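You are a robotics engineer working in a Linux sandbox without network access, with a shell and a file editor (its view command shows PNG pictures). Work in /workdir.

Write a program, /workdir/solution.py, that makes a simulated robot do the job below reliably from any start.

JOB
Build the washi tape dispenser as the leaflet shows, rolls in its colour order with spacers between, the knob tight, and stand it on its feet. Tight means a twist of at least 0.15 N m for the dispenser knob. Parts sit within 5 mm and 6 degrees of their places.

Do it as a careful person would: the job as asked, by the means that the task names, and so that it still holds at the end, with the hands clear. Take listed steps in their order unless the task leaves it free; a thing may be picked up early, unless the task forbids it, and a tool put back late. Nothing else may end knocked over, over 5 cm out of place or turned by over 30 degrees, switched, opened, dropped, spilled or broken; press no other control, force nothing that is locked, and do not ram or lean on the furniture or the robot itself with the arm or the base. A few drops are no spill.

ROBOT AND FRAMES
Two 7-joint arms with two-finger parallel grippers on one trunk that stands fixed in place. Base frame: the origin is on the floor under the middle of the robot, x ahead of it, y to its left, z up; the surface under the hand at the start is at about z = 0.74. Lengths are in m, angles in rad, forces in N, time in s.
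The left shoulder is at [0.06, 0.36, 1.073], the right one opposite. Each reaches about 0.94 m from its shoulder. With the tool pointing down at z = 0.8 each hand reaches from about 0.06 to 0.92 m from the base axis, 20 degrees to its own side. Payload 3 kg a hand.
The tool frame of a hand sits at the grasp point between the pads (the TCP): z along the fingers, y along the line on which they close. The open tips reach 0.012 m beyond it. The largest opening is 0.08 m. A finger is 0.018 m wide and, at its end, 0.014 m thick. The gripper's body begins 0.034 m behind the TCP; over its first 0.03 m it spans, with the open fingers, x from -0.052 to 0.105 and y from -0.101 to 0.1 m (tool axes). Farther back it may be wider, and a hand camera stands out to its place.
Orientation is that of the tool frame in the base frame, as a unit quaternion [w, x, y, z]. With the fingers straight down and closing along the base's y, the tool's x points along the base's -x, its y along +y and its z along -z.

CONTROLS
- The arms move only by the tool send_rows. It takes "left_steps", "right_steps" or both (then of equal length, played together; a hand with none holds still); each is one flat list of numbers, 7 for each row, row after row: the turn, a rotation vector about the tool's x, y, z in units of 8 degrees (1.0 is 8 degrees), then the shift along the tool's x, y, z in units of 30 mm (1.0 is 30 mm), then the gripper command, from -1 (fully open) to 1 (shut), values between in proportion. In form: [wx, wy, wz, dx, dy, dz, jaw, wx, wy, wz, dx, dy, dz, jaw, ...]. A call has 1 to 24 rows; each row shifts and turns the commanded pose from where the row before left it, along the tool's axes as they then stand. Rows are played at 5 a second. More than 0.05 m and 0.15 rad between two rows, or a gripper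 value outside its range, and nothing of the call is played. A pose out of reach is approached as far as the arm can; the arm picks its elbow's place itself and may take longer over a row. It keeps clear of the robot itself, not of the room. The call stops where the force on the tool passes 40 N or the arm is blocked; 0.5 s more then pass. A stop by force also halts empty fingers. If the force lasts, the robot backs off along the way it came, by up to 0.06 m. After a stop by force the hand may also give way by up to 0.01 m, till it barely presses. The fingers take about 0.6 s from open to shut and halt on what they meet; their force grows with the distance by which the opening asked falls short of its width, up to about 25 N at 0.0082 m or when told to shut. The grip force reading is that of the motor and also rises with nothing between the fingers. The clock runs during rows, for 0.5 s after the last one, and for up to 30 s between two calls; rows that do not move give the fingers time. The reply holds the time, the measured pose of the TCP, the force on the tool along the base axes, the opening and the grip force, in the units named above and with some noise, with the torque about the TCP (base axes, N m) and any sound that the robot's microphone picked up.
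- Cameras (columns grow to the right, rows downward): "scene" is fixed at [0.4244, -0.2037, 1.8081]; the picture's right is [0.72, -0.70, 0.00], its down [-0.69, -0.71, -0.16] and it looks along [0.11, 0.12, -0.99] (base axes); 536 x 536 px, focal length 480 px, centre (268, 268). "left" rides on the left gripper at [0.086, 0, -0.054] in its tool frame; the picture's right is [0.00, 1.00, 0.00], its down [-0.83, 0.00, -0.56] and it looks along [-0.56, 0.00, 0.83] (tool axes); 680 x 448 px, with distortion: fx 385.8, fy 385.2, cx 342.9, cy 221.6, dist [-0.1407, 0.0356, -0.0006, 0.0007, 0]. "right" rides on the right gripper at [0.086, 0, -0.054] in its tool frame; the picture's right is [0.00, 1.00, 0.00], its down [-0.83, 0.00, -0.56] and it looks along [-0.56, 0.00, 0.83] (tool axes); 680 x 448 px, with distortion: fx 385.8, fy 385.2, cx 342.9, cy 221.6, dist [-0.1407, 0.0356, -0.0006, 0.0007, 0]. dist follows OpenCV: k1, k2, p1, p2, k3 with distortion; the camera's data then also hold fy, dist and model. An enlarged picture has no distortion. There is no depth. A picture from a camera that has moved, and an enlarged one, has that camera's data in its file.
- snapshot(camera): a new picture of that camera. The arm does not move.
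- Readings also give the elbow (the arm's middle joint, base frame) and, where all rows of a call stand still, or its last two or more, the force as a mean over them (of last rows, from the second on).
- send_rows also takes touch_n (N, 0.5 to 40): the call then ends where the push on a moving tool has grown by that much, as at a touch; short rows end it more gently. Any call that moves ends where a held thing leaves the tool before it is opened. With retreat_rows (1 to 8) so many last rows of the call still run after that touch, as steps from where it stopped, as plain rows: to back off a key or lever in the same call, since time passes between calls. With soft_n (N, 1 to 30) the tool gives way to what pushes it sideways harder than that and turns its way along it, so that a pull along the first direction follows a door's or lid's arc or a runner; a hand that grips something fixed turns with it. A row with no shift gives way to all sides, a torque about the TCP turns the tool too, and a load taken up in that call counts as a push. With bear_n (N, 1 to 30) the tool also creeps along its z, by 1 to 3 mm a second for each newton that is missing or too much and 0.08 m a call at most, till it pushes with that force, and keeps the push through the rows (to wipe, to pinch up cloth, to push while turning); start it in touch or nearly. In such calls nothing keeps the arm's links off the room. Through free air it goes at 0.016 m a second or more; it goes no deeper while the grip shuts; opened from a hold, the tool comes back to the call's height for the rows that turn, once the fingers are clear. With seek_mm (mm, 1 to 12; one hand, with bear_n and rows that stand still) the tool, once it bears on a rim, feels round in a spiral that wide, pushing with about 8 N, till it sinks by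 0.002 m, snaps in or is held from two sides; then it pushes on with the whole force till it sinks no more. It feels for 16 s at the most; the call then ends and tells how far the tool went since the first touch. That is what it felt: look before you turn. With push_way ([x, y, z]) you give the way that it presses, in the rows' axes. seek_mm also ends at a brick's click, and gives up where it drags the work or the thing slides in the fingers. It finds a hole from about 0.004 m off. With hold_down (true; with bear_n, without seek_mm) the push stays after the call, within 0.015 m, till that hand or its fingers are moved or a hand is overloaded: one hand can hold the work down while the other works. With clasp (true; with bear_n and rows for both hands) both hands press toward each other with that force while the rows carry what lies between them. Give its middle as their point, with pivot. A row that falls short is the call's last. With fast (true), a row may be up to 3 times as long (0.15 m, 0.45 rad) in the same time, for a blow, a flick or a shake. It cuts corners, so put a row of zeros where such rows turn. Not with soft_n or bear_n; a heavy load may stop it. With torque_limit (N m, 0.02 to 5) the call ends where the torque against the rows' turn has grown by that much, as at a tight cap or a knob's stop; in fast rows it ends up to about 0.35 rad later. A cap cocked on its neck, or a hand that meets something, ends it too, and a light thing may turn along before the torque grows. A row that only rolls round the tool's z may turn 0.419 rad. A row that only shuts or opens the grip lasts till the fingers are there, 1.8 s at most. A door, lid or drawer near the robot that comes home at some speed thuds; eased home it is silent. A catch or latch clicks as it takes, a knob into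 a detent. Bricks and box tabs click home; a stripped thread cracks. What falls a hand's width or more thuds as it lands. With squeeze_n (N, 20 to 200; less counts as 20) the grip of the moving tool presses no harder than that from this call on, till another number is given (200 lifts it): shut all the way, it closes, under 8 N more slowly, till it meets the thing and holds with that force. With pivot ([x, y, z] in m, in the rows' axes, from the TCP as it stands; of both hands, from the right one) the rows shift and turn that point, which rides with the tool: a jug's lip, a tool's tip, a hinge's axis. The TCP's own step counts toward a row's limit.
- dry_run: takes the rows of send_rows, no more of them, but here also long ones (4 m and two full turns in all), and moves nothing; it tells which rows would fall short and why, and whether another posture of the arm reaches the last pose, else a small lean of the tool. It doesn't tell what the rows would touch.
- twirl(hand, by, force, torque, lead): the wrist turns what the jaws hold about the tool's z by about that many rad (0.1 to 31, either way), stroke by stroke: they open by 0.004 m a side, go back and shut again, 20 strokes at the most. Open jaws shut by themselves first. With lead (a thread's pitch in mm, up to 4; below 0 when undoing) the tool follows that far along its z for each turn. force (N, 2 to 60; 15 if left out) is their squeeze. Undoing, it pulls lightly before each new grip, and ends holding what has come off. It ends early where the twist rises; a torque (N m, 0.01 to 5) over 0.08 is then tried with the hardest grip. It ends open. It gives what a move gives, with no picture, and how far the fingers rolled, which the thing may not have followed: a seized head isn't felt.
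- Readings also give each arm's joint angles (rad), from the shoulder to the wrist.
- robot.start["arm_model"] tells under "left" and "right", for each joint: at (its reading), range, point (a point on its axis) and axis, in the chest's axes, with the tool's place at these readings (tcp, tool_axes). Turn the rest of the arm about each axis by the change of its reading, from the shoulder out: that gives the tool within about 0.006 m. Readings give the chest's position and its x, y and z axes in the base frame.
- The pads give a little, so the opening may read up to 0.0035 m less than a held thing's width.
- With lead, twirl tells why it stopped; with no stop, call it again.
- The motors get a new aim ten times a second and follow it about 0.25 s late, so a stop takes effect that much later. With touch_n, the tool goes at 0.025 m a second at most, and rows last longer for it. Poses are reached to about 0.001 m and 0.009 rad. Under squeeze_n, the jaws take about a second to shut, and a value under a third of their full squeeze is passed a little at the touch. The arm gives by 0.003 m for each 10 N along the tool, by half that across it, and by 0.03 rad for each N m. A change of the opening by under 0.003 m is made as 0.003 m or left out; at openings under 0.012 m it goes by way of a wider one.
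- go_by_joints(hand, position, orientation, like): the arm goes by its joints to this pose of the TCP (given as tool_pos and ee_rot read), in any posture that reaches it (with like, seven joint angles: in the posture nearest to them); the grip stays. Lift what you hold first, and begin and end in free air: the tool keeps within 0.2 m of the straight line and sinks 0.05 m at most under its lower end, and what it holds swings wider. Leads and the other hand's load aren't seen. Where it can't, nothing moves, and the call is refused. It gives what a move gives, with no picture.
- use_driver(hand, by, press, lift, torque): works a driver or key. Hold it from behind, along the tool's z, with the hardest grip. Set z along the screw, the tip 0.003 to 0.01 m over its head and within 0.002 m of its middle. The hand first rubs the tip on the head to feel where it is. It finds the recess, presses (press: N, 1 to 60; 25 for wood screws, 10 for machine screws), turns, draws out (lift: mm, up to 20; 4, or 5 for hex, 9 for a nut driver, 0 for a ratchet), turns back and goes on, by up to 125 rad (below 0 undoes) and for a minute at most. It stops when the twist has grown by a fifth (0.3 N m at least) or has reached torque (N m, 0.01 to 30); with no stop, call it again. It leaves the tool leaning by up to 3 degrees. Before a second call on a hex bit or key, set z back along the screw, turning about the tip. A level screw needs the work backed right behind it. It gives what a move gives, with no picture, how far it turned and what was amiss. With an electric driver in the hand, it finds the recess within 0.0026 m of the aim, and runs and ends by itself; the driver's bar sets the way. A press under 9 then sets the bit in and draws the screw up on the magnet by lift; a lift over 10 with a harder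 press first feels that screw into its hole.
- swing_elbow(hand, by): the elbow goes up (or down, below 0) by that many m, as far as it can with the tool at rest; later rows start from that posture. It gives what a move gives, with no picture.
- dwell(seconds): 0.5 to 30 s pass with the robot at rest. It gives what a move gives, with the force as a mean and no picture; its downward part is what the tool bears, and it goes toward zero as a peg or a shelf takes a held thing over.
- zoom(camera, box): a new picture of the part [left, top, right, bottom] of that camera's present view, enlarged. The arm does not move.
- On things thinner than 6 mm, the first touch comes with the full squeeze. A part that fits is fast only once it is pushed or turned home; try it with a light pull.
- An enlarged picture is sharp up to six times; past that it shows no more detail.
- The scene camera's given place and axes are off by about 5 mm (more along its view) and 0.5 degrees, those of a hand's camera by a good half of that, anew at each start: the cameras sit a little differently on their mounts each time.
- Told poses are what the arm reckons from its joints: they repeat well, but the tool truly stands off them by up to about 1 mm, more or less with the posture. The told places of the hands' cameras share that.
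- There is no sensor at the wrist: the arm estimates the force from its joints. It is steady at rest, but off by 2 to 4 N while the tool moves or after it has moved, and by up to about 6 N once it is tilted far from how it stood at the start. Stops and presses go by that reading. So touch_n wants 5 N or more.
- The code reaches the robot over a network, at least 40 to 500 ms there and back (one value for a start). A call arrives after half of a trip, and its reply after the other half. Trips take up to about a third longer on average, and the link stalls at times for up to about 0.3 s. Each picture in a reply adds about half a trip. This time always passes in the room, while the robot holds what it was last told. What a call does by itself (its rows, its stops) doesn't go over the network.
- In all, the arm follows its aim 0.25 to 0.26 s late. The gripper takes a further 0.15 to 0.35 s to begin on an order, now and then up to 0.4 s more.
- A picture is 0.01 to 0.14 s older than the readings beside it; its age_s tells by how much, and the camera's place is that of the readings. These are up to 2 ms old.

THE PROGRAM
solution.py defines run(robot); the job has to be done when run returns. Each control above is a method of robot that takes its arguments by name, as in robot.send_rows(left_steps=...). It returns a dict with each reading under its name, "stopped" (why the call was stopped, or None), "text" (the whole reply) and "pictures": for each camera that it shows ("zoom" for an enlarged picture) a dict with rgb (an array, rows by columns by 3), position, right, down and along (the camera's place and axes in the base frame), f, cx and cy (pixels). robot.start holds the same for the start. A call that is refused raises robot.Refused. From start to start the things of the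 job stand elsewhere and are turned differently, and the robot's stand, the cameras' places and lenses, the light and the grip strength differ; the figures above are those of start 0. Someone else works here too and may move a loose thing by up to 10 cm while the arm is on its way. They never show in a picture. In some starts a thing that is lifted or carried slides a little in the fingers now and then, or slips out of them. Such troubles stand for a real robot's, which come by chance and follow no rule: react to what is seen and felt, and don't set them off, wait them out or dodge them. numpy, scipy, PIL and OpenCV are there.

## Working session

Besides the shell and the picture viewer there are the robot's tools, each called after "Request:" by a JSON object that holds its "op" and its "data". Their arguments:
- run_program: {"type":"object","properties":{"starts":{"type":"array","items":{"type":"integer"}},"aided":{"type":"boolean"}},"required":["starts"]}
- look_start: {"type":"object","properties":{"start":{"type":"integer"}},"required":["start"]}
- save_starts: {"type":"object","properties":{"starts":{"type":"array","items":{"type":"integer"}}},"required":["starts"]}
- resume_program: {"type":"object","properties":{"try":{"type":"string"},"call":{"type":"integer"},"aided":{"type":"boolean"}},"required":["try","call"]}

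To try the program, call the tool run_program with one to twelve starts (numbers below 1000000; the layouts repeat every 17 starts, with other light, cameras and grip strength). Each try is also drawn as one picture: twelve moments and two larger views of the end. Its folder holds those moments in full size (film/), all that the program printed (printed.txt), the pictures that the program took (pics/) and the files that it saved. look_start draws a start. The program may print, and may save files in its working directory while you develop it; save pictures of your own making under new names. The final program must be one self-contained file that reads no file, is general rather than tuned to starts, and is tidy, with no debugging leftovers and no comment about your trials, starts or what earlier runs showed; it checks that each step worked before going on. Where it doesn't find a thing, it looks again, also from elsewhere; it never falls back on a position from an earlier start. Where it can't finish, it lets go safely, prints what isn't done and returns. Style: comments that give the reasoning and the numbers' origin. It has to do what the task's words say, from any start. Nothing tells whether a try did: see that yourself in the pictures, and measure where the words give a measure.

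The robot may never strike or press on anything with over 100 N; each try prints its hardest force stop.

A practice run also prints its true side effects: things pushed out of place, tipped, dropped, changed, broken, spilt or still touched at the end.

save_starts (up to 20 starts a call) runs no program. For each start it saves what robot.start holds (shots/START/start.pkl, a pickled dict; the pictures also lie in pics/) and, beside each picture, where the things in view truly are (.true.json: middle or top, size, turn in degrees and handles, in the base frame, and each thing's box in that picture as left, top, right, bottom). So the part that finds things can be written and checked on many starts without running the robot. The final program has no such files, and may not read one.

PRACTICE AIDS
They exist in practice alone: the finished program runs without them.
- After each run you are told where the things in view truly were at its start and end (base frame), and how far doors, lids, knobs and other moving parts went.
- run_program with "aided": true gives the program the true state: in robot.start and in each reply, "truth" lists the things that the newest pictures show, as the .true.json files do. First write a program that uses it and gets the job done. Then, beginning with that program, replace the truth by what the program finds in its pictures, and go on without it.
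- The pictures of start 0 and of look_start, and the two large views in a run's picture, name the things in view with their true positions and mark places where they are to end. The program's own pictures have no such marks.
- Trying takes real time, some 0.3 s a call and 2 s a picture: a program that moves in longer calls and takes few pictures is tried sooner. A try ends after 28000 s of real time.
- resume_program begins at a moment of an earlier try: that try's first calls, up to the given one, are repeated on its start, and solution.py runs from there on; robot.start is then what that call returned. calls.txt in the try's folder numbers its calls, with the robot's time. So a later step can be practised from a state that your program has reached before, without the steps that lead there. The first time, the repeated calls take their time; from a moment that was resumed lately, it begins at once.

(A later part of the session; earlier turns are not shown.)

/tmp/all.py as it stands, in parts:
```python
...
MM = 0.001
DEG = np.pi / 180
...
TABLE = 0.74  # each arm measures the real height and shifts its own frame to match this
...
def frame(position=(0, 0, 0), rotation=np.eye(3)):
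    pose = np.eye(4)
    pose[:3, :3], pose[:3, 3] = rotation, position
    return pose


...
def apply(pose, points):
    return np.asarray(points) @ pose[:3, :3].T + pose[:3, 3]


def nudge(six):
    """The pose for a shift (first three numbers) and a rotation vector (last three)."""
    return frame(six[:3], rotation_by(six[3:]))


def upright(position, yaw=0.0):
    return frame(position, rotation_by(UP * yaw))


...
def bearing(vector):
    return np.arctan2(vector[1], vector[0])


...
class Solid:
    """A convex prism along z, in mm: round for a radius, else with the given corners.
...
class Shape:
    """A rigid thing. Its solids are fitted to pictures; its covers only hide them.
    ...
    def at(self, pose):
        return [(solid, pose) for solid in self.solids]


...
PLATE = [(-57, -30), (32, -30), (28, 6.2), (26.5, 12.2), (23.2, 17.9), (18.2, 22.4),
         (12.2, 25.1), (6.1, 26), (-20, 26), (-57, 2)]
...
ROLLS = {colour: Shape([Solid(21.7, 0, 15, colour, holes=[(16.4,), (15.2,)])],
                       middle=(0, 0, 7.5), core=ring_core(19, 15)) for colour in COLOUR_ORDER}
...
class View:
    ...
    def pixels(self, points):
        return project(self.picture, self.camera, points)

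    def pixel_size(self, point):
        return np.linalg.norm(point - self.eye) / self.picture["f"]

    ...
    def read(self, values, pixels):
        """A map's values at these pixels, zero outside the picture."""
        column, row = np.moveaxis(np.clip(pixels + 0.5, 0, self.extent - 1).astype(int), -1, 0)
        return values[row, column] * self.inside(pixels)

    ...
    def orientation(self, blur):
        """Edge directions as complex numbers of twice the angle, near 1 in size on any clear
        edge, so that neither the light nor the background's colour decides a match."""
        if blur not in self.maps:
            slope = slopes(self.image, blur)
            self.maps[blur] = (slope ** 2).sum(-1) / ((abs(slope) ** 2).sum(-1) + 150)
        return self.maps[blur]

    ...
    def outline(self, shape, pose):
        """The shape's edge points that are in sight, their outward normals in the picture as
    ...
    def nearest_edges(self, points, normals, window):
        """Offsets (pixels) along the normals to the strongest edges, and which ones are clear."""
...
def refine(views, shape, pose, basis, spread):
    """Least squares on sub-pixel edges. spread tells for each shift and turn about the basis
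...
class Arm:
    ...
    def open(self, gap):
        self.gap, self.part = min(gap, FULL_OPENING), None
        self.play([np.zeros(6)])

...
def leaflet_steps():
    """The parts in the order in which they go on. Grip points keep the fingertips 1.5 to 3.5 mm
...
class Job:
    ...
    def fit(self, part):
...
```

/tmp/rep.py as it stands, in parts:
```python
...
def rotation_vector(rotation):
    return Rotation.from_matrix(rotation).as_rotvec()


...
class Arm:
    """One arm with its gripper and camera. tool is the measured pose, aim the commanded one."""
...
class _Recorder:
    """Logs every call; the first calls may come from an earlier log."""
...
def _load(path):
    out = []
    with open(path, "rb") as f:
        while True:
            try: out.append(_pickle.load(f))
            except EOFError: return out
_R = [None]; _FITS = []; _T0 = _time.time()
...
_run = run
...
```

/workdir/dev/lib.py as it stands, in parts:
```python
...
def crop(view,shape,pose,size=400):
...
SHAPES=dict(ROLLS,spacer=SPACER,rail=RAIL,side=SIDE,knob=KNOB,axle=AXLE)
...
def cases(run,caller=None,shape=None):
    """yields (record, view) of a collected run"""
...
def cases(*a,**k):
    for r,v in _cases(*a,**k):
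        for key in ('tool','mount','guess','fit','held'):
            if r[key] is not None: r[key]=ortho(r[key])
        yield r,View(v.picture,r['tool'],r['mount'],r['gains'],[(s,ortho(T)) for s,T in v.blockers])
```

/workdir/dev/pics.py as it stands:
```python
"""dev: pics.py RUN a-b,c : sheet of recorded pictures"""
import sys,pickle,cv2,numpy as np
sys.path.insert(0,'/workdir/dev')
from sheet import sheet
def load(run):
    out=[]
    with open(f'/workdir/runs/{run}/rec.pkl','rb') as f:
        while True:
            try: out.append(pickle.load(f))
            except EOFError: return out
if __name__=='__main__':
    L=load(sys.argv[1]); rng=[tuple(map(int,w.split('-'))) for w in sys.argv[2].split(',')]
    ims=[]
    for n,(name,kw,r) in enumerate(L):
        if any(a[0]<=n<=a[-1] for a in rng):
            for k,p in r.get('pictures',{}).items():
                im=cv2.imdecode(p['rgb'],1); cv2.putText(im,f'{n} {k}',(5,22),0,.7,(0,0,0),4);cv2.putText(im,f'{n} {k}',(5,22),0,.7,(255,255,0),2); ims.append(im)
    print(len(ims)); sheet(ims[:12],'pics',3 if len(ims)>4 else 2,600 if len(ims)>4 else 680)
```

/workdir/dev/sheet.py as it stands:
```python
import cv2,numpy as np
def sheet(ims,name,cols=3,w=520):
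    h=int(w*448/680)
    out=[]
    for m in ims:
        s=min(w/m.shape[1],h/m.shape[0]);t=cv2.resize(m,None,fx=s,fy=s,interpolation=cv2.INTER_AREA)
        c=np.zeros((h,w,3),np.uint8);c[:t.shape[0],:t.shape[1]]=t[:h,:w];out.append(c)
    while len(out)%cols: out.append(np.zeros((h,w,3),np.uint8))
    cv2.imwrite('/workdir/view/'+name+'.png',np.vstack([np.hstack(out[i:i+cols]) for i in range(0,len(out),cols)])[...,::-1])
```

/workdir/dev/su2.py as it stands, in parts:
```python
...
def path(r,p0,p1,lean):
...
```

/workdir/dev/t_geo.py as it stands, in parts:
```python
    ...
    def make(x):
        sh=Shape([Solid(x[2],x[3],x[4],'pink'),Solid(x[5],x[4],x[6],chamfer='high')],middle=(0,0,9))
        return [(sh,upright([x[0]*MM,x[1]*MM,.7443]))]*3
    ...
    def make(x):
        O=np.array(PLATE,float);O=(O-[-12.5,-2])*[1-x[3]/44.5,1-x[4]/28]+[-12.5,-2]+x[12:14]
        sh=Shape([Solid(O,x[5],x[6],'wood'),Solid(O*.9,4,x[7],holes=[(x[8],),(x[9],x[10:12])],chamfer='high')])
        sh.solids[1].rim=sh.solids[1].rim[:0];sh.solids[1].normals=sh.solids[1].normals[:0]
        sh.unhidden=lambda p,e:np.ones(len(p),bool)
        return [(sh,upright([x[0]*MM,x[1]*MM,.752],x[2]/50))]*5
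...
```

```bash
cd /workdir/dev && cat > shapefit.py <<'EOF'
from lib import *
from scipy.spatial import cKDTree
def shapefit(make,p0,data,spread,sig,iters=4,win=.6):
    """make(params,rec)->Shape; data=[(rec,view,pose)]"""
    names=list(p0);p=np.array([p0[k] for k in names],float);p00=p.copy();poses=[d[2] for d in data]
    free=np.flatnonzero(spread)
    for it in range(iters):
        H=np.diag(1/np.array([sig.get(k,.5) for k in names])**2);g=-H@(p-p00);rms=[]
        for i,(r,v,_) in enumerate(data):
            sh=make(dict(zip(names,p)),r)
            poses[i]=T=refine([v],sh,poses[i],frame(poses[i][:3,3]),spread)
            P,N,_=v.outline(sh,T);size=v.pixel_size(P.mean(0))
            o,c=v.nearest_edges(P,N,max(1.5,win*MM/size))
            f=v.read(v.orientation(1),v.pixels(P));c&=((f*N.conj()**2).real>.8*abs(f))&(abs(f)>.2)
            P,N,o=P[c],N[c],o[c];u=v.pixels(P)
            def d(sh2,T2):
                P2,N2,_=v.outline(sh2,T2);dist,j=cKDTree(P2).query(P)
                return np.where(dist<.3*MM,((v.pixels(P2[j])-u)@[1,1j]*N.conj()).real,0)
            J=np.array([d(make(dict(zip(names,p+.02*e)),r),T)/.02 for e in np.eye(len(p))]).T*size/MM
            K=np.array([d(sh,frame(T[:3,3])@nudge(np.eye(6)[k]*spread[k]*.01)@frame(-T[:3,3])@T)/.01 for k in free]).T*size/MM
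            e=o*size/MM;w=1/(1+(e/.25)**2)/.15**2*40/len(e);rms.append(np.median(abs(e)))
            A=np.linalg.inv(K.T*w@K+np.eye(len(free)));B=J.T*w@K
            H+=J.T*w@J-B@A@B.T;g+=J.T*w@e-B@A@(K.T*w@e)
        p=p+np.linalg.solve(H,g)
        print(it,'med %.3f'%np.mean(rms),{k:round(float(x),2) for k,x in zip(names,p)})
    print('sd',dict(zip(names,np.sqrt(np.diag(np.linalg.inv(H))).round(2).tolist())))
    return dict(zip(names,p)),poses
def on_height(v,sh,fit,z):
    p=fit.copy();d=apply(p,sh.middle)-v.eye;p[:3,3]+=d*(z-p[2,3])/d[2];return upright(p[:3,3],bearing(p[:3,0]))
EOF
cat > t2.py <<'EOF'
from shapefit import *
runs=sys.argv[2:]
what=sys.argv[1]
S=[3*MM,3*MM,0,0,0,0];SY=[3*MM,3*MM,0,0,0,3*DEG];SH=[2*MM,.5*MM,.7*MM,DEG,DEG,0]
def rest(shapes,z): return [(r,v,on_height(v,SHAPES[r['shape']],r['fit'],z)) for run in runs for r,v in cases(run,'fetch',shapes) if r['q']>.6]
if what=='roll':
    shapefit(lambda p,r:Shape([Solid(p['R'],p['lo'],p['h'],None,holes=[(p['core'],),(p['bore'],)])]),dict(R=22.05,lo=0,h=15,core=16.6,bore=15.2),rest(list(ROLLS),.744),S,dict(h=.05))
    shapefit(lambda p,r:Shape([Solid(p['R'],p['lo'],p['h'],None,holes=[(p['bore'],)])]),dict(R=25.01,lo=0,h=3,bore=15.2),rest(['spacer'],.752),S,dict(h=.05))
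if what=='side':
    def mk(p,r):
        P=np.array(PLATE,float)*p['s']
        return Shape([Solid(P,p['lo'],p['hi'],None,holes=[(p['a'],),(p['b'],(p['x'],p['y']))])])
    shapefit(mk,dict(s=1,lo=.4,hi=8.6,a=6.75,b=5.1,x=-44,y=-8),rest(['side'],.752),SY,dict(s=.02,hi=.2))
if what=='axle':
    parts=leaflet_steps()
    def mk(p,r):
        P=np.array(PLATE,float)*(1+p['s']/100)+[p['ox'],p['oy']]
        return Shape([Solid(p['R'],9,p['h1']),Solid(P,p['lo'],p['hi'],None,holes=[(5.1,(p['x'],p['y']))]),Solid(p['R2'],p['h1'],p['h2'],chamfer='high'),Solid(p['Rn'],p['h2'],p['h3']),Solid(p['Rn2'],p['h3'],p['h4'],chamfer='high'),
          Solid(p['Rs'],p['h4'],p['h5']),Solid(p['Rs2'],p['h5'],p['h6'],chamfer='high')],[b for q in parts[:r['fitted']] for b in q.shape.at(q.seat)])
    data=[(r,v,upright([*r['fit'][:2,3],TABLE],bearing(r['fit'][:3,0]))) for run in runs for r,v in cases(run,'see_axle') if r['q']>.6 and r['fitted']<12]
    print(len(data))
    p,poses=shapefit(mk,dict(s=0,ox=0,oy=0,R=14.4,h1=113.7,lo=.4,hi=8.6,x=-44,y=-8,R2=12.4,h2=115.8,Rn=6.1,h3=123.1,Rn2=4.8,h4=124.4,Rs=3,h5=134.4,Rs2=2,h6=135.4),data,SY,dict(s=1),5)
    sheet([crop(v,mk(p,r),T,600) for (r,v,_),T in list(zip(data,poses))[::5][:6]],'t2',3,660)
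EOF
(python t2.py roll 012_start2 012_start3; python t2.py side 012_start2) & python t2.py axle 012_start2 012_start3; wait
```

```text
0 med 0.148 {'R': 22.19, 'lo': -0.29, 'h': 15.01, 'core': 16.75, 'bore': 15.2}
1 med 0.078 {'R': 22.24, 'lo': -0.3, 'h': 15.01, 'core': 16.77, 'bore': 15.2}
2 med 0.075 {'R': 22.26, 'lo': -0.29, 'h': 15.01, 'core': 16.77, 'bore': 15.2}
3 med 0.075 {'R': 22.27, 'lo': -0.28, 'h': 15.01, 'core': 16.77, 'bore': 15.2}
sd {'R': 0.02, 'lo': 0.11, 'h': 0.05, 'core': 0.02, 'bore': 0.02}
0 med 0.088 {'R': 25.08, 'lo': 0.35, 'h': 3.0, 'bore': 15.15}
1 med 0.080 {'R': 25.1, 'lo': 0.45, 'h': 3.0, 'bore': 15.13}
2 med 0.076 {'R': 25.11, 'lo': 0.48, 'h': 3.0, 'bore': 15.12}
3 med 0.077 {'R': 25.11, 'lo': 0.49, 'h': 3.0, 'bore': 15.12}
sd {'R': 0.02, 'lo': 0.08, 'h': 0.05, 'bore': 0.01}
0 med 0.131 {'s': 1.0, 'lo': 0.34, 'hi': 8.99, 'a': 6.78, 'b': 4.98, 'x': -44.14, 'y': -8.03}
1 med 0.058 {'s': 1.0, 'lo': 0.37, 'hi': 9.06, 'a': 6.78, 'b': 4.91, 'x': -44.13, 'y': -8.05}
2 med 0.058 {'s': 1.0, 'lo': 0.36, 'hi': 9.07, 'a': 6.79, 'b': 4.96, 'x': -44.16, 'y': -8.05}
3 med 0.058 {'s': 1.0, 'lo': 0.35, 'hi': 9.06, 'a': 6.79, 'b': 4.97, 'x': -44.17, 'y': -8.05}
sd {'s': 0.02, 'lo': 0.22, 'hi': 0.06, 'a': 0.02, 'b': 0.02, 'x': 0.05, 'y': 0.04}
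24
0 med 0.169 {'s': 0.32, 'ox': 0.07, 'oy': 0.13, 'R': 14.5, 'h1': 113.85, 'lo': 0.35, 'hi': 7.96, 'x': -44.18, 'y': -7.75, 'R2': 12.49, 'h2': 116.02, 'Rn': 6.06, 'h3': 123.39, 'Rn2': 4.84, 'h4': 124.97, 'Rs': 2.97, 'h5': 134.46, 'Rs2': 1.99, 'h6': 135.83}
1 med 0.107 {'s': 0.5, 'ox': 0.18, 'oy': 0.13, 'R': 14.5, 'h1': 114.06, 'lo': 0.11, 'hi': 7.68, 'x': -44.24, 'y': -7.72, 'R2': 12.49, 'h2': 116.27, 'Rn': 6.04, 'h3': 123.62, 'Rn2': 4.86, 'h4': 125.26, 'Rs': 2.95, 'h5': 134.62, 'Rs2': 1.99, 'h6': 136.07}
2 med 0.099 {'s': 0.58, 'ox': 0.24, 'oy': 0.11, 'R': 14.49, 'h1': 114.19, 'lo': 0.06, 'hi': 7.57, 'x': -44.26, 'y': -7.74, 'R2': 12.48, 'h2': 116.41, 'Rn': 6.04, 'h3': 123.74, 'Rn2': 4.87, 'h4': 125.4, 'Rs': 2.94, 'h5': 134.71, 'Rs2': 1.99, 'h6': 136.18}
3 med 0.098 {'s': 0.62, 'ox': 0.27, 'oy': 0.09, 'R': 14.49, 'h1': 114.25, 'lo': 0.06, 'hi': 7.53, 'x': -44.27, 'y': -7.76, 'R2': 12.48, 'h2': 116.49, 'Rn': 6.03, 'h3': 123.78, 'Rn2': 4.87, 'h4': 125.46, 'Rs': 2.94, 'h5': 134.75, 'Rs2': 2.0, 'h6': 136.23}
4 med 0.099 {'s': 0.65, 'ox': 0.29, 'oy': 0.08, 'R': 14.48, 'h1': 114.27, 'lo': 0.07, 'hi': 7.48, 'x': -44.28, 'y': -7.78, 'R2': 12.48, 'h2': 116.52, 'Rn': 6.03, 'h3': 123.78, 'Rn2': 4.87, 'h4': 125.48, 'Rs': 2.94, 'h5': 134.77, 'Rs2': 2.0, 'h6': 136.25}
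sd {'s': 0.12, 'ox': 0.03, 'oy': 0.03, 'R': 0.02, 'h1': 0.12, 'lo': 0.28, 'hi': 0.23, 'x': 0.06, 'y': 0.06, 'R2': 0.02, 'h2': 0.12, 'Rn': 0.02, 'h3': 0.17, 'Rn2': 0.03, 'h4': 0.12, 'Rs': 0.02, 'h5': 0.11, 'Rs2': 0.03, 'h6': 0.1}
```

View /workdir/view/t2.png

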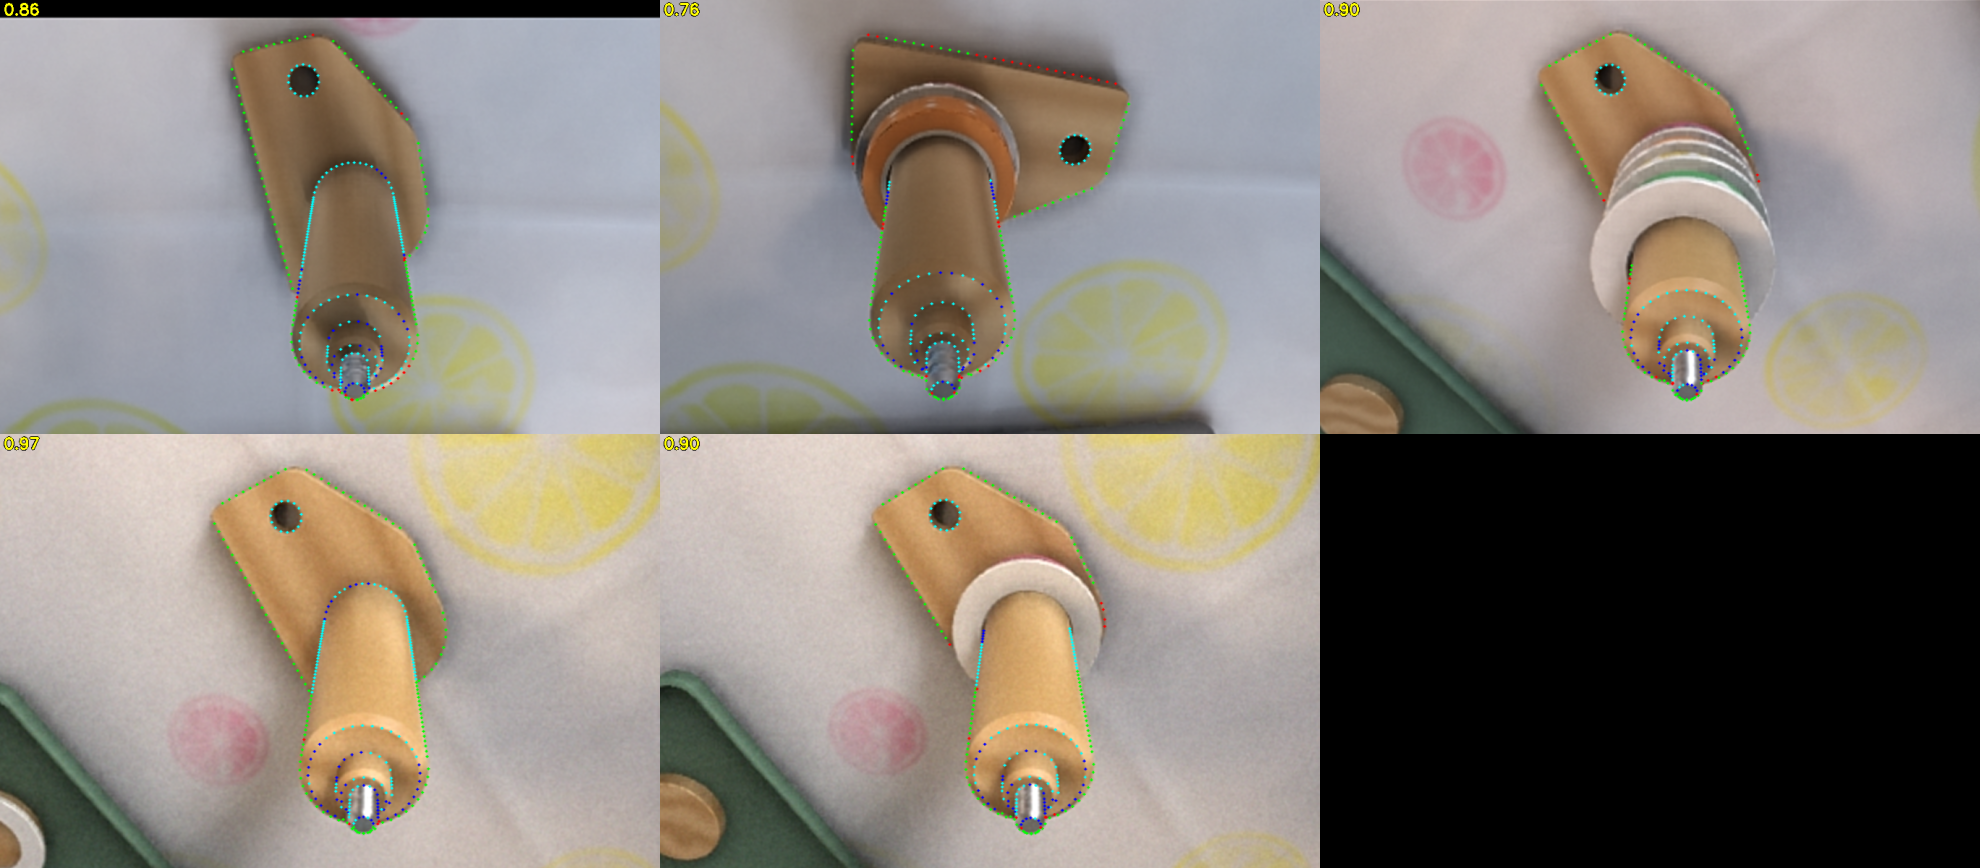

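```bash
cd /workdir && grep -n "see_axle [TF]\|measure_held \[\|lower\|plan_grasp" runs/012_start3/log.txt | cut -c1-170 | sed -n 26,60p; python - <<'EOF'
import json,glob,collections
S=collections.defaultdict(set)
for f in glob.glob('/workdir/shots/*/pics/*scene.true.json'):
    for t in json.load(open(f))['things']: S[t['name']].add(tuple(t['size']))
for k,v in S.items(): print(k,v)
EOF
```

```text
80:[139 t=236 w=458] plan_grasp spacer 2 [ 716.2 -238.4  752.8] yaw 0.0 tilt 0.0 heading 50 (0, 0.0655)
84:[146 t=246 w=482] measure_held [ 0.6  0.1 -1.4] axis [-0.4  0.2] true spacer disc d=[ 0.4 -0.2  1.8] yaw -66.0 tilt 0
86:[146 t=246 w=482] see_axle True [652.7 -44.6 740. ] yaw -5.4 tilt 0.0 true dispenser axle d=[0.  0.5 0. ] yaw -96.0 tilt 0
88:[148 t=250 w=492] lower left 12.4 F 0.7
90:[152 t=259 w=514] plan_grasp spacer 2 [ 715.7 -233.7  753.3] yaw 0.0 tilt 0.0 heading 61 (0, 0.0655)
96:[163 t=277 w=551] plan_grasp spacer 2 [ 714.4 -232.   753.3] yaw 0.0 tilt 0.0 heading 61 (0, 0.0655)
100:[170 t=287 w=575] measure_held [ 2.  -0.1  0.3] axis [-0.5 -0.1] true spacer disc d=[-0.4 -0.5  1.1] yaw -77.0 tilt 0
102:[170 t=287 w=575] see_axle True [651.5 -49.  740. ] yaw -4.9 tilt 0.0 true dispenser axle d=[0.9 0.1 0. ] yaw -96.0 tilt 0
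104:[172 t=290 w=584] lower left 13.4 F 0.8
106:[176 t=299 w=604] plan_grasp spacer 2 [ 713.5 -230.   753.2] yaw 0.0 tilt 0.0 heading 61 (0, 0.0655)
112:[187 t=317 w=641] plan_grasp spacer 2 [ 714.8 -228.4  753.3] yaw 0.0 tilt 0.0 heading 61 (0, 0.0655)
119:[198 t=335 w=679] plan_grasp spacer 2 [ 714.6 -226.   753.3] yaw 0.0 tilt 0.0 heading 72 (0, 0.0655)
123:[205 t=345 w=699] measure_held [ 1.7 -0.1  0. ] axis [-0.2  0.2] true spacer disc d=[ 0.5 -0.4  1.5] yaw -86.0 tilt 0
125:[205 t=345 w=699] see_axle True [651.4 -48.7 740. ] yaw -5.6 tilt 0.0 true dispenser axle d=[ 0.7  0.5 -0. ] yaw -96.0 tilt 0
127:[207 t=348 w=709] lower left 10.5 F 0.8
dispenser axle {(0.056, 0.089, 0.136)}
pink washi roll {(0.043, 0.043, 0.015)}
spacer disc {(0.05, 0.05, 0.003)}
orange washi roll {(0.043, 0.043, 0.015)}
yellow washi roll {(0.043, 0.043, 0.015)}
green washi roll {(0.043, 0.043, 0.015)}
blue washi roll {(0.043, 0.043, 0.015)}
purple washi roll {(0.043, 0.043, 0.015)}
tape rail {(0.013, 0.013, 0.123)}
dispenser side {(0.056, 0.089, 0.009)}
dispenser knob {(0.03, 0.03, 0.018)}
green spacer tray {(0.27, 0.27, 0.012)}
grey tape tray {(0.27, 0.27, 0.034)}
```

```bash
cd /workdir && python dev/pics.py 012_start2 211-213,221,224,229,270-272; python dev/replay.py 012_start2 210-272; 
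```

```text
8
33 fits
```

View /workdir/view/pics.png

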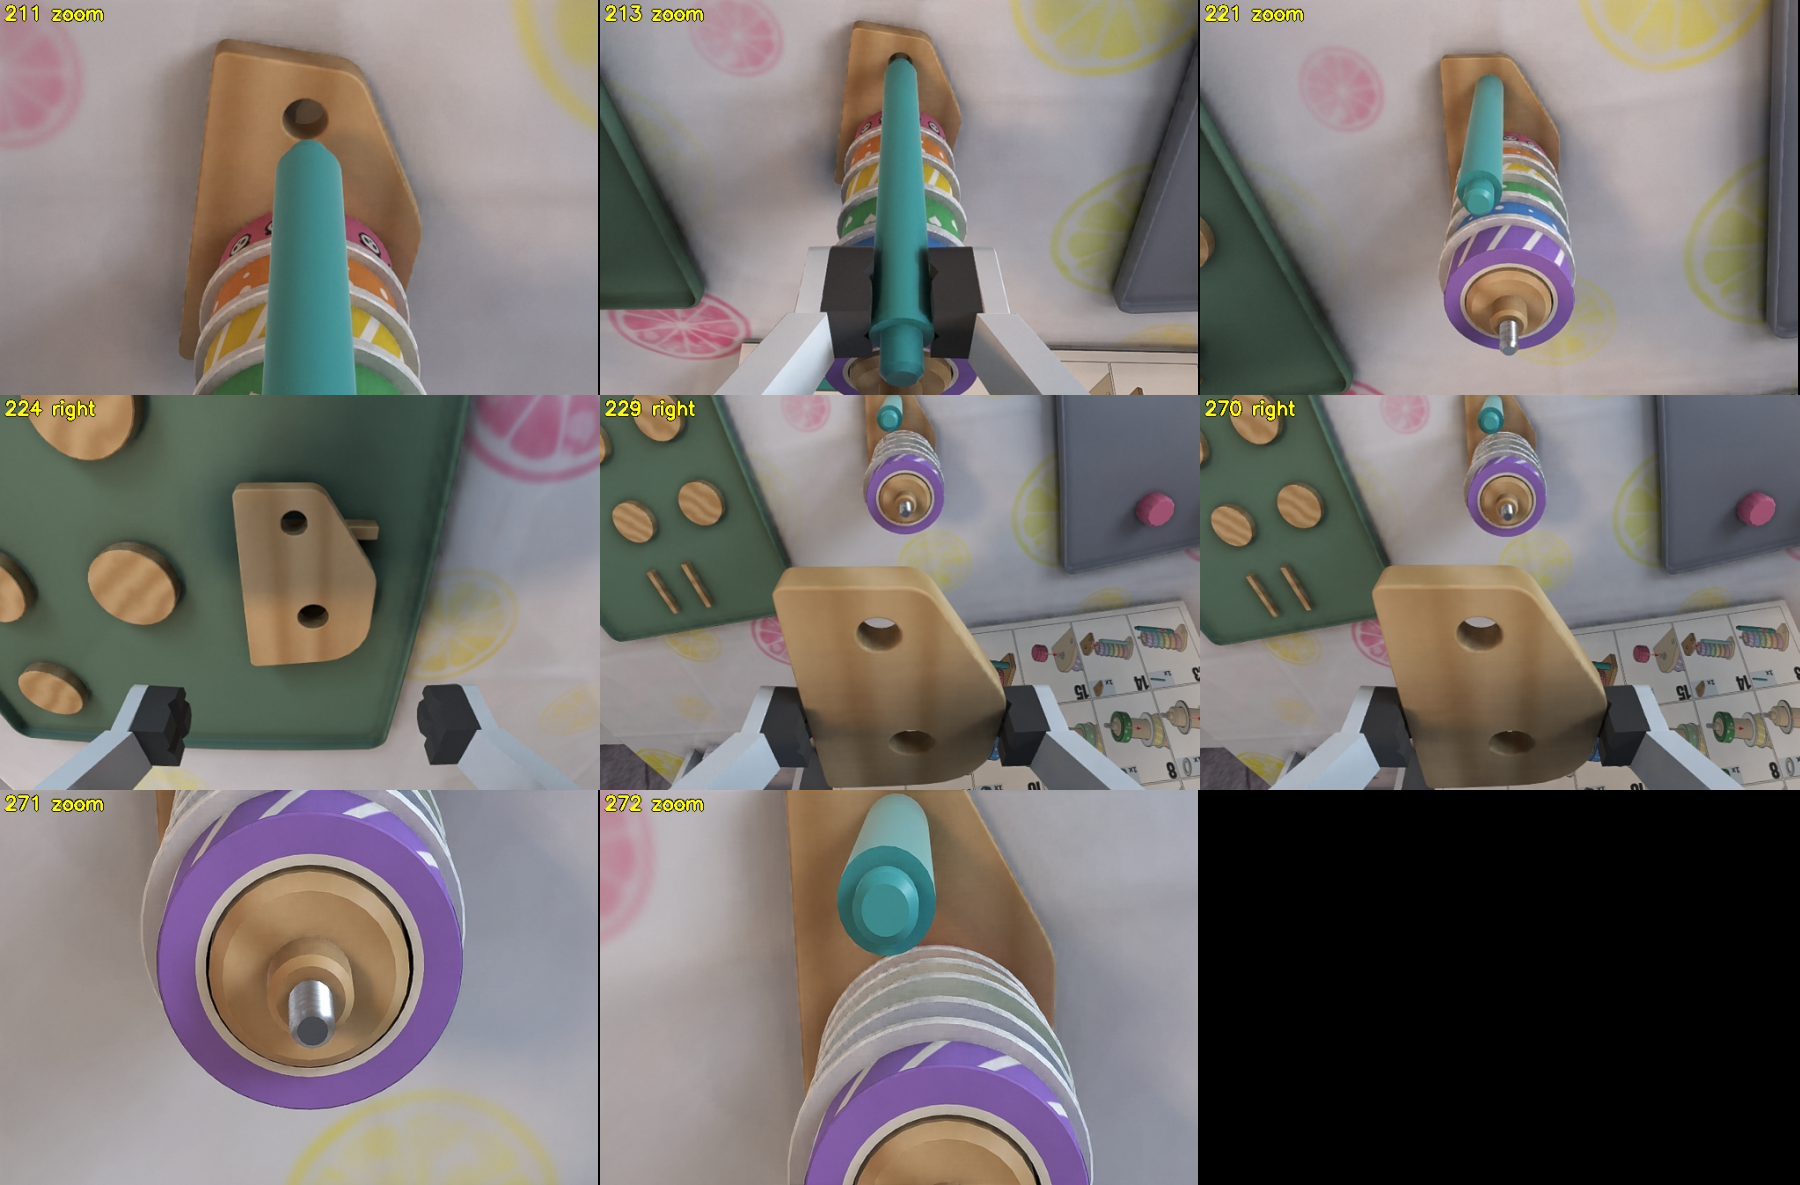

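```bash
cd /workdir && cat > dev/aim.py <<'EOF'
import sys,glob,os,io,contextlib,pickle
run_name=sys.argv[1];lo,hi=map(int,sys.argv[2].split('-'))
src=open(f'/workdir/runs/{run_name}/solution.py').read()
exec(compile(src,'/tmp/rep.py','exec'))
log=_load(f'/workdir/runs/{run_name}/rec.pkl')
_R[0]=_Recorder(None,log,hi)
_play=Arm.play;O=sys.stdout
def play(s,rows,**o):
    before=s.tool.copy();r=_play(s,rows,**o)
    d=s.tool[:3,3]-s.aim[:3,3]
    if _R[0].n>=lo and (len(sys.argv)<4 or s.side==sys.argv[3]): print(_R[0].n,s.side,'tool-aim',(d*1e3).round(1),np.degrees(rotation_vector(s.tool[:3,:3]@s.aim[:3,:3].T)).round(2),'at',(s.tool[:3,3]*1e3).round(0),'step',((s.tool[:3,3]-before[:3,3])*1e3).round(0),_sys._getframe(2).f_code.co_name,'STOP' if r else '',file=O)
    return r
Arm.play=play
try:
    with contextlib.redirect_stdout(io.StringIO()): _run(_R[0])
except (SystemExit,AttributeError) as e: print(e)
EOF
python dev/aim.py 012_start3 50-210 right | cut -c1-150
```

```text
53 right tool-aim [ 0.1 -0.1 -0.1] [ 0.11  0.04 -0.16] at [ 636. -233.  820.] step [  14.  165. -129.] travel 
55 right tool-aim [-0.   0.6 -0.3] [ 0.11  0.04 -0.16] at [ 634. -232.  774.] step [ -1.   1. -46.] fetch 
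56 right tool-aim [-0.   0.4 -0.6] [ 0.11  0.04 -0.16] at [ 634. -232.  761.] step [  0.  -0. -14.] feel 
57 right tool-aim [-0.   0.3 -0.8] [ 0.11  0.04 -0.16] at [ 634. -232.  760.] step [ 0. -0. -0.] g 
58 right tool-aim [-0.3  0.4 -0.4] [ 0.03 -0.02 -0.01] at [654. -37. 917.] step [ 19. 196. 156.] travel 
60 right tool-aim [-0.2  0.5  0. ] [ 0.24 -0.01 -0.01] at [651. -46. 864.] step [ -2.  -9. -52.] thread 
61 right tool-aim [0.9 0.5 0. ] [ 0.16 -0.08 -0.1 ] at [652. -46. 857.] step [ 1.  0. -7.] feel STOP
62 right tool-aim [ 0.1 -0.4  0. ] [-0.17 -0.15 -0.  ] at [ 636. -232.  794.] step [ -17. -186.  -63.] travel 
63 right tool-aim [0.2 0.2 0.3] [-0.07 -0.11  0.15] at [ 636. -231.  759.] step [  0.   1. -35.] feel 
64 right tool-aim [-0.2  0.5 -0.4] [0.   0.04 0.15] at [ 635. -231.  759.] step [-0.  0. -1.] let_go 
65 right tool-aim [-0.2  0.   0.5] [-0.07 -0.11  0.15] at [ 635. -232.  930.] step [  0.  -1. 172.] let_go 
66 right tool-aim [0.5 0.4 0.5] [ 0.11  0.04 -0.04] at [ 635. -232.  822.] step [  -1.   -1. -109.] travel 
68 right tool-aim [0.2 0.  0.2] [ 0.17  0.19 -0.04] at [ 635. -232.  775.] step [  0.   1. -47.] fetch 
69 right tool-aim [ 0.5 -0.1  0.2] [ 0.11  0.04 -0.04] at [ 636. -232.  761.] step [  0.  -0. -13.] feel 
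70 right tool-aim [ 0.5 -0.1  0.4] [ 0.11  0.04 -0.04] at [ 636. -232.  761.] step [0. 0. 0.] g 
71 right tool-aim [0.3 0.3 0.2] [ 0.26 -0.13 -0.25] at [654. -37. 919.] step [ 18. 194. 157.] travel 
73 right tool-aim [ 0.2  0.4 -0. ] [-0.11 -0.04  0.11] at [ 636. -231.  796.] step [ -18. -194. -122.] travel 
74 right tool-aim [-0.   1.  -0.1] [-0.11 -0.04  0.11] at [ 635. -230.  761.] step [ -0.   1. -35.] feel 
75 right tool-aim [-0.   1.1 -0.1] [-0.11 -0.04  0.11] at [ 635. -230.  761.] step [0. 0. 0.] let_go 
76 right tool-aim [-0.1  0.5  0.2] [-0.   -0.    0.11] at [ 635. -231.  930.] step [ -0.  -1. 169.] let_go 
77 right tool-aim [ 0.7  0.8 -0.3] [-0.   -0.   -0.02] at [ 636. -231.  821.] step [   1.    0. -110.] travel 
79 right tool-aim [-0.   0.4 -0.4] [-0.   -0.   -0.02] at [ 635. -230.  774.] step [ -1.   1. -47.] fetch 
80 right tool-aim [ 0.3  0.3 -0.3] [-0.   -0.   -0.02] at [ 635. -230.  761.] step [  0.  -0. -13.] feel 
81 right tool-aim [ 0.3  0.2 -0.2] [-0.   -0.   -0.02] at [ 635. -230.  761.] step [ 0. -0.  0.] g 
82 right tool-aim [0.3 0.5 0.3] [ 0.16 -0.01 -0.41] at [654. -37. 918.] step [ 18. 193. 157.] travel 
84 right tool-aim [0.4 0.8 0.2] [ 0.19 -0.17 -0.11] at [ 636. -229.  796.] step [ -18. -192. -122.] travel 
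85 right tool-aim [ 0.2  1.2 -0.3] [ 0.04 -0.11 -0.11] at [ 636. -229.  760.] step [ -0.   0. -36.] feel STOP
86 right tool-aim [ 0.2  1.2 -0.3] [ 0.04 -0.11 -0.11] at [ 636. -229.  760.] step [0. 0. 0.] let_go 
87 right tool-aim [-1.   0.  -0.8] [ 0.04 -0.11 -0.11] at [ 634. -230.  929.] step [ -1.  -1. 169.] let_go 
88 right tool-aim [-0.   0.5 -0.1] [ 0.21 -0.09 -0.02] at [ 635. -230.  821.] step [   1.    0. -108.] travel 
90 right tool-aim [ 0.5  1.1 -0.5] [ 0.21 -0.09 -0.02] at [ 636. -227.  774.] step [  1.   2. -47.] fetch 
91 right tool-aim [ 0.4  1.  -0.8] [ 0.21 -0.09 -0.02] at [ 636. -227.  760.] step [ -0.  -0. -14.] feel 
92 right tool-aim [ 0.4  0.9 -1.1] [ 0.21 -0.09 -0.02] at [ 636. -227.  760.] step [ 0. -0. -0.] g 
94 right tool-aim [ 0.4  0.6 -1. ] [-0.01  0.03  0.07] at [653. -38. 916.] step [ 18. 190. 156.] travel 
97 right tool-aim [ 0.6  1.7 -0.4] [-0.05 -0.1  -0.  ] at [ 636. -226.  794.] step [ -18. -188. -121.] travel 
98 right tool-aim [0.5 1.7 0. ] [ 0.1  -0.05  0.  ] at [ 635. -226.  760.] step [ -0.   0. -35.] feel 
99 right tool-aim [ 0.3  1.5 -1.3] [ 0.1  -0.05  0.  ] at [ 635. -226.  758.] step [-0. -0. -1.] let_go 
100 right tool-aim [-1.   1.3 -1.7] [-0.05 -0.1  -0.  ] at [ 634. -227.  928.] step [ -1.  -0. 170.] let_go 
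101 right tool-aim [-0.1  2.1 -0.4] [ 0.23  0.03 -0.06] at [ 635. -226.  820.] step [   1.    1. -108.] travel 
103 right tool-aim [-0.5  1.5 -1.8] [ 0.21  0.14 -0.06] at [ 635. -225.  772.] step [  0.   1. -48.] fetch 
104 right tool-aim [0.4 1.7 2.4] [ 0.58 -0.05 -0.06] at [ 636. -225.  763.] step [ 1.  0. -9.] feel 
105 right tool-aim [-0.1  1.4 -0.9] [ 0.23  0.03 -0.4 ] at [ 635. -226.  760.] step [-1. -0. -3.] g 
106 right tool-aim [ 0.2  0.9 -1.2] [ 0.12  0.09 -0.41] at [653. -37. 916.] step [ 18. 189. 156.] travel 
108 right tool-aim [ 0.1  0.7 -1. ] [ 0.1  -0.01 -0.09] at [651. -47. 863.] step [ -2. -10. -53.] thread 
109 right tool-aim [0.8 1.5 0. ] [ 0.08 -0.18 -0.09] at [652. -46. 858.] step [ 1.  1. -5.] feel STOP
110 right tool-aim [-0.1  1.5  0. ] [-0.22 -0.03 -0.23] at [ 635. -226.  793.] step [ -17. -180.  -64.] travel 
111 right tool-aim [-0.5  1.3 -0.1] [-0.22 -0.03 -0.11] at [ 634. -226.  758.] step [ -0.  -0. -35.] feel 
112 right tool-aim [-0.8  1.4 -1.3] [-0.22 -0.03 -0.11] at [ 634. -226.  757.] step [-0.  0. -1.] let_go 
113 right tool-aim [-1.4  1.5 -1.2] [-0.22 -0.03 -0.11] at [ 634. -226.  929.] step [ -1.   0. 172.] let_go 
114 right tool-aim [-0.6  2.1 -0.8] [-0.23 -0.03 -0.17] at [ 635. -225.  820.] step [   1.    1. -109.] travel 
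116 right tool-aim [-0.4  1.5 -0.6] [-0.23 -0.03 -0.17] at [ 635. -224.  774.] step [ -0.   1. -46.] fetch 
117 right tool-aim [0.2 1.8 2.8] [ 0.37 -0.19 -0.06] at [ 635. -223.  764.] step [  1.   0. -10.] feel 
118 right tool-aim [-0.8  1.7 -1.4] [ 0.14 -0.21 -0.17] at [ 634. -224.  759.] step [-1. -0. -4.] g 
119 right tool-aim [ 0.1  2.  -0.6] [ 0.22 -0.25 -0.46] at [653. -35. 916.] step [ 19. 188. 157.] travel 
121 right tool-aim [-0.2  2.1 -0.7] [-0.03 -0.23 -0.46] at [650. -47. 864.] step [ -2. -11. -52.] thread 
122 right tool-aim [-0.1  1.7 -0.5] [-0.03 -0.23 -0.46] at [650. -47. 846.] step [  0.  -0. -18.] feel 
123 right tool-aim [ 0.   1.6 -0.7] [-0.03 -0.23 -0.46] at [651. -47. 846.] step [ 0. -0. -0.] fit 
124 right tool-aim [ 0.   1.8 -0.4] [-0.08 -0.14 -0.27] at [633. -55. 935.] step [-17.  -7.  89.] travel 
126 right tool-aim [-1.7  1.9 -0.7] [-0.01 -0.23 -0.2 ] at [ 620. -396.  949.] step [ -13. -341.   15.] travel 
140 right tool-aim [-0.3  1.4 -0.1] [ 0.2  -0.16 -0.08] at [ 716. -237.  820.] step [  95.  159. -129.] travel 
142 right tool-aim [-0.   1.6 -0.5] [ 0.1   0.05 -0.08] at [ 716. -232.  774.] step [ -0.   5. -46.] fetch 
143 right tool-aim [-0.7  1.4 -0.9] [ 0.1   0.05 -0.08] at [ 715. -232.  760.] step [ -1.  -0. -14.] feel 
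144 right tool-aim [-0.6  1.3 -0.8] [ 0.1   0.05 -0.08] at [ 715. -232.  760.] step [ 0. -0.  0.] g 
145 right tool-aim [-0.   2.6 -0.6] [ 0.15 -0.36 -0.27] at [655. -32. 916.] step [-60. 201. 156.] travel 
147 right tool-aim [-0.2  1.7 -0.5] [-0.21 -0.35 -0.43] at [653. -42. 865.] step [ -2. -11. -52.] thread 
148 right tool-aim [ 0.5  1.9 -0.1] [ 0.05 -0.12 -0.43] at [653. -42. 858.] step [ 1.  0. -6.] feel STOP
149 right tool-aim [-0.4  1.8  1.2] [-0.01 -0.19 -0.  ] at [ 716. -232.  796.] step [  62. -189.  -63.] travel 
150 right tool-aim [-0.2  2.1  1.7] [ 0.04 -0.29 -0.1 ] at [ 716. -231.  761.] step [  0.   0. -34.] feel 
151 right tool-aim [-1.   2.6  0.6] [-0.01 -0.19 -0.1 ] at [ 715. -231.  760.] step [-1.  1. -1.] let_go 
152 right tool-aim [-0.8  1.8  0.5] [ 0.09 -0.14 -0.1 ] at [ 715. -232.  930.] step [  0.  -1. 170.] let_go 
153 right tool-aim [-0.2  2.3  0.9] [ 0.02 -0.26 -0.24] at [ 716. -231.  822.] step [   0.    0. -109.] travel 
155 right tool-aim [-0.9  2.3  0.9] [ 0.12 -0.2  -0.24] at [ 714. -230.  775.] step [ -2.   2. -46.] fetch 
156 right tool-aim [-0.6  2.   0.6] [ 0.12 -0.2  -0.24] at [ 714. -230.  761.] step [  0.  -0. -14.] feel 
157 right tool-aim [-0.6  1.9  0.7] [ 0.12 -0.2  -0.24] at [ 714. -230.  762.] step [ 0. -0.  0.] g 
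158 right tool-aim [-0.3  2.7  0.4] [ 0.12 -0.2  -0.09] at [654. -31. 919.] step [-59. 199. 158.] travel 
160 right tool-aim [-1.   2.5  0.8] [-0.24 -0.27 -0.16] at [ 714. -228.  797.] step [  60. -198. -122.] travel 
161 right tool-aim [-0.7  2.1  0.3] [-0.3  -0.17 -0.26] at [ 714. -229.  762.] step [  0.  -0. -35.] feel 
162 right tool-aim [-0.8  2.1  0.2] [-0.26 -0.02 -0.16] at [ 714. -229.  762.] step [-0.  0. -0.] let_go 
163 right tool-aim [-0.4  2.5  0.5] [ 0.    0.   -0.16] at [ 715. -228.  930.] step [  0.   0. 169.] let_go 
164 right tool-aim [-0.2  2.1  0. ] [ 0.12 -0.2  -0.04] at [ 714. -230.  821.] step [  -1.   -2. -110.] travel 
166 right tool-aim [-1.2  2.2  0.4] [ 0.16 -0.04 -0.04] at [ 712. -228.  775.] step [ -2.   2. -46.] fetch 
167 right tool-aim [-0.9  2.3  0.3] [ 0.12 -0.2  -0.04] at [ 713. -228.  761.] step [  0.   0. -14.] feel 
168 right tool-aim [-0.5  2.1  0.4] [ 0.02 -0.26 -0.04] at [ 713. -228.  761.] step [ 0. -0.  0.] g 
169 right tool-aim [0.2 2.7 0. ] [ 0.05  0.06 -0.09] at [655. -30. 918.] step [-58. 197. 157.] travel 
171 right tool-aim [-0.   1.8 -0.1] [ 0.16  0.02 -0.09] at [652. -45. 867.] step [ -3. -15. -52.] thread 
172 right tool-aim [0.9 2.5 0. ] [ 0.13 -0.3  -0.09] at [653. -44. 860.] step [ 1.  1. -7.] feel STOP
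173 right tool-aim [-0.2  2.5  0.6] [-0.03 -0.21 -0.1 ] at [ 714. -226.  797.] step [  62. -181.  -63.] travel 
174 right tool-aim [0.5 2.1 0.2] [-0.12 -0.27 -0.2 ] at [ 715. -226.  761.] step [  1.  -0. -35.] feel 
175 right tool-aim [ 0.3  2.  -0.9] [ 0.02 -0.05 -0.2 ] at [ 715. -226.  760.] step [-0. -0. -1.] let_go 
176 right tool-aim [-0.6  2.5 -0.2] [ 0.02 -0.05 -0.2 ] at [ 714. -226.  930.] step [ -1.   1. 170.] let_go 
177 right tool-aim [ 0.1  2.6 -0.5] [-0.1  -0.06  0.09] at [ 714. -227.  820.] step [  -0.   -2. -109.] travel 
179 right tool-aim [1.1 2.2 0.5] [-0.2  -0.12  0.09] at [ 716. -226.  775.] step [  2.   1. -45.] fetch 
180 right tool-aim [ 0.1  2.7 -0.4] [-0.1  -0.06  0.09] at [ 715. -226.  760.] step [ -1.   1. -14.] feel 
181 right tool-aim [ 0.1  2.6 -0.3] [-0.1  -0.06  0.09] at [ 715. -226.  761.] step [ 0. -0.  0.] g 
182 right tool-aim [ 0.5  2.7 -0.5] [-0.19 -0.13 -0.35] at [654. -34. 917.] step [-61. 192. 157.] travel 
184 right tool-aim [ 0.2  2.9 -1.5] [-0.16  0.04  0.1 ] at [ 716. -224.  794.] step [  62. -189. -123.] travel 
185 right tool-aim [ 0.4  2.4 -0. ] [-0.16  0.04  0.1 ] at [ 716. -224.  761.] step [  0.  -1. -34.] feel 
186 right tool-aim [-0.   2.3 -0.3] [-0.22  0.14  0.1 ] at [ 716. -224.  760.] step [-0. -0. -0.] let_go 
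187 right tool-aim [ 0.5  2.6 -0.9] [-0.22  0.14  0.1 ] at [ 716. -224.  929.] step [  1.   0. 169.] let_go 
188 right tool-aim [-0.   2.3  0.4] [-0.26 -0.02  0.07] at [ 715. -226.  821.] step [  -2.   -2. -108.] travel 
190 right tool-aim [ 0.3  2.2 -0.7] [-0.31  0.08  0.07] at [ 715. -224.  774.] step [  0.   2. -48.] fetch 
191 right tool-aim [-0.1  2.3 -0.3] [-0.31  0.08  0.07] at [ 714. -224.  760.] step [ -0.   0. -13.] feel 
192 right tool-aim [-0.1  2.3 -0.3] [-0.31  0.08  0.07] at [ 714. -224.  760.] step [0. 0. 0.] g 
193 right tool-aim [ 0.3  3.1 -0.7] [-0.01 -0.11 -0.35] at [654. -34. 917.] step [-60. 190. 156.] travel 
195 right tool-aim [ 0.2  2.4 -1.5] [-0.24 -0.27  0.  ] at [ 716. -222.  794.] step [  62. -188. -123.] travel 
196 right tool-aim [ 0.4  2.2 -0. ] [-0.2  -0.12  0.  ] at [ 716. -222.  761.] step [  0.  -0. -33.] feel STOP
197 right tool-aim [ 0.4  2.2 -0. ] [-0.2  -0.12  0.  ] at [ 716. -222.  761.] step [0. 0. 0.] let_go 
198 right tool-aim [-1.   2.2  0.4] [-0.2  -0.12  0.  ] at [ 714. -222.  930.] step [ -1.   0. 170.] let_go 
199 right tool-aim [-0.4  2.5  0.4] [-0.   -0.   -0.06] at [ 714. -224.  821.] step [  -0.   -1. -109.] travel 
201 right tool-aim [0.1 1.9 1. ] [-0.   -0.   -0.06] at [ 715. -222.  775.] step [  1.   2. -46.] fetch 
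202 right tool-aim [-0.5  1.7  0.3] [-0.   -0.   -0.06] at [ 714. -222.  761.] step [ -1.  -0. -14.] feel 
203 right tool-aim [-0.6  1.6  0.2] [-0.   -0.   -0.06] at [ 714. -222.  761.] step [-0. -0. -0.] g 
204 right tool-aim [0.1 2.1 0.4] [-0.07  0.09  0.06] at [654. -36. 918.] step [-61. 186. 158.] travel 
206 right tool-aim [0.6 2.5 0.8] [-0.28 -0.18  0.06] at [652. -44. 867.] step [ -1.  -9. -51.] thread 
207 right tool-aim [0.5 2.7 0.1] [-0.3  -0.34  0.06] at [652. -44. 858.] step [ -0.   0. -10.] feel STOP
208 right tool-aim [0.9 2.6 0.9] [-0.16  0.21  0.06] at [652. -44. 859.] step [ 0. -0.  1.] fit 
209 right tool-aim [0.1 2.5 0.7] [-0.25  0.06 -0.37] at [634. -56. 936.] step [-19. -11.  77.] travel 
'NoneType' object has no attribute 'send_rows'
```

```bash
cd /workdir && sed -n 34,48p runs/012_start2/log.txt | cut -c1-170; python - <<'EOF'
import sys; sys.path.insert(0,'/workdir/dev')
from pics import load
L=load('012_start2')
for n in range(77,92):
    r=L[n][2]; print(n,L[n][0],r.get('clock'),r.get('left_tool_pos'),r.get('left_opening'),[(t['centre'],t['yaw']) for t in r.get('truth',[]) if 'orange' in t['name']])
EOF
```

```text
      fit is_seated q=0.93 c=1.00 moved [-0.2 -0.7  2.6]
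[77 t=159 w=248] is_seated spacer 1 True ======
[78 t=163 w=253] plan_grasp orange roll [520.3 338.3 744.4] yaw 0.0 tilt 0.0 heading -43 (0, 0.0594)
      fit fetch q=0.91 c=0.93 moved [-0.5 -2.6  2.5]
[83 t=172 w=265] close left False 0.0 F 1.2
fit the orange roll: the fingers missed the part
[85 t=175 w=268] plan_grasp orange roll [519.8 335.7 747. ] yaw 0.0 tilt 0.0 heading -33 (0, 0.0594)
      fit fetch q=0.00 c=0.00 moved [-7.  5.  0.]
[87 t=177 w=273] plan_grasp orange roll [581.  281.3 746.2] yaw 0.0 tilt 0.0 heading 11 (0, 0.0594)
      fit fetch q=0.89 c=0.93 moved [-0.5 -0.4  1.4]
[92 t=187 w=286] close left True 0.0426 F 1.3
      fit measure_held q=0.75 c=0.93 moved [ 0.   0.2 -1.4]
[94 t=192 w=296] measure_held [-0.4  0.1  0.7] axis [-0.4  0.2] true orange washi roll d=[-0.9  0.7  2.4] yaw -129.0 tilt 0
      fit see_axle q=0.89 c=1.00 moved [0.3 0.2 0.8]
[94 t=192 w=296] see_axle True [609.3  -4.9 740. ] yaw -10.3 tilt 0.0 true dispenser axle d=[0.7 0.3 0. ] yaw -100.0 tilt 0
77 zoom None None None [([0.52, 0.335, 0.751], -85.0)]
78 send_rows 162.9 [0.5778, 0.3441, 0.9492] 0.0577 [([0.52, 0.335, 0.751], -85.0)]
79 send_rows 166.1 [0.5204, 0.3379, 0.8202] 0.0605 [([0.52, 0.335, 0.751], -85.0)]
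80 snapshot None None None [([0.52, 0.335, 0.751], -85.0)]
81 send_rows 168.1 [0.5198, 0.3361, 0.7796] 0.0605 [([0.573, 0.288, 0.752], -85.0)]
82 send_rows 169.8 [0.52, 0.3363, 0.7619] 0.0605 [([0.582, 0.281, 0.751], -84.0)]
83 send_rows 171.5 [0.52, 0.3363, 0.762] 0.0 [([0.582, 0.281, 0.751], -84.0)]
84 send_rows 172.9 [0.5195, 0.3364, 0.762] 0.014 [([0.582, 0.281, 0.751], -84.0)]
85 send_rows 174.8 [0.5199, 0.3363, 0.929] 0.014 [([0.582, 0.281, 0.751], -84.0)]
86 send_rows 177.2 [0.5199, 0.3364, 0.8217] 0.0599 [([0.582, 0.281, 0.751], -84.0)]
87 snapshot None None None [([0.582, 0.281, 0.751], -84.0)]
88 send_rows 182.2 [0.5811, 0.2813, 0.8215] 0.0599 [([0.582, 0.281, 0.751], -84.0)]
89 snapshot None None None [([0.582, 0.281, 0.751], -84.0)]
90 send_rows 184.2 [0.5803, 0.2813, 0.78] 0.0599 [([0.582, 0.281, 0.751], -84.0)]
91 send_rows 185.9 [0.5801, 0.2813, 0.7618] 0.0599 [([0.582, 0.281, 0.751], -84.0)]
```

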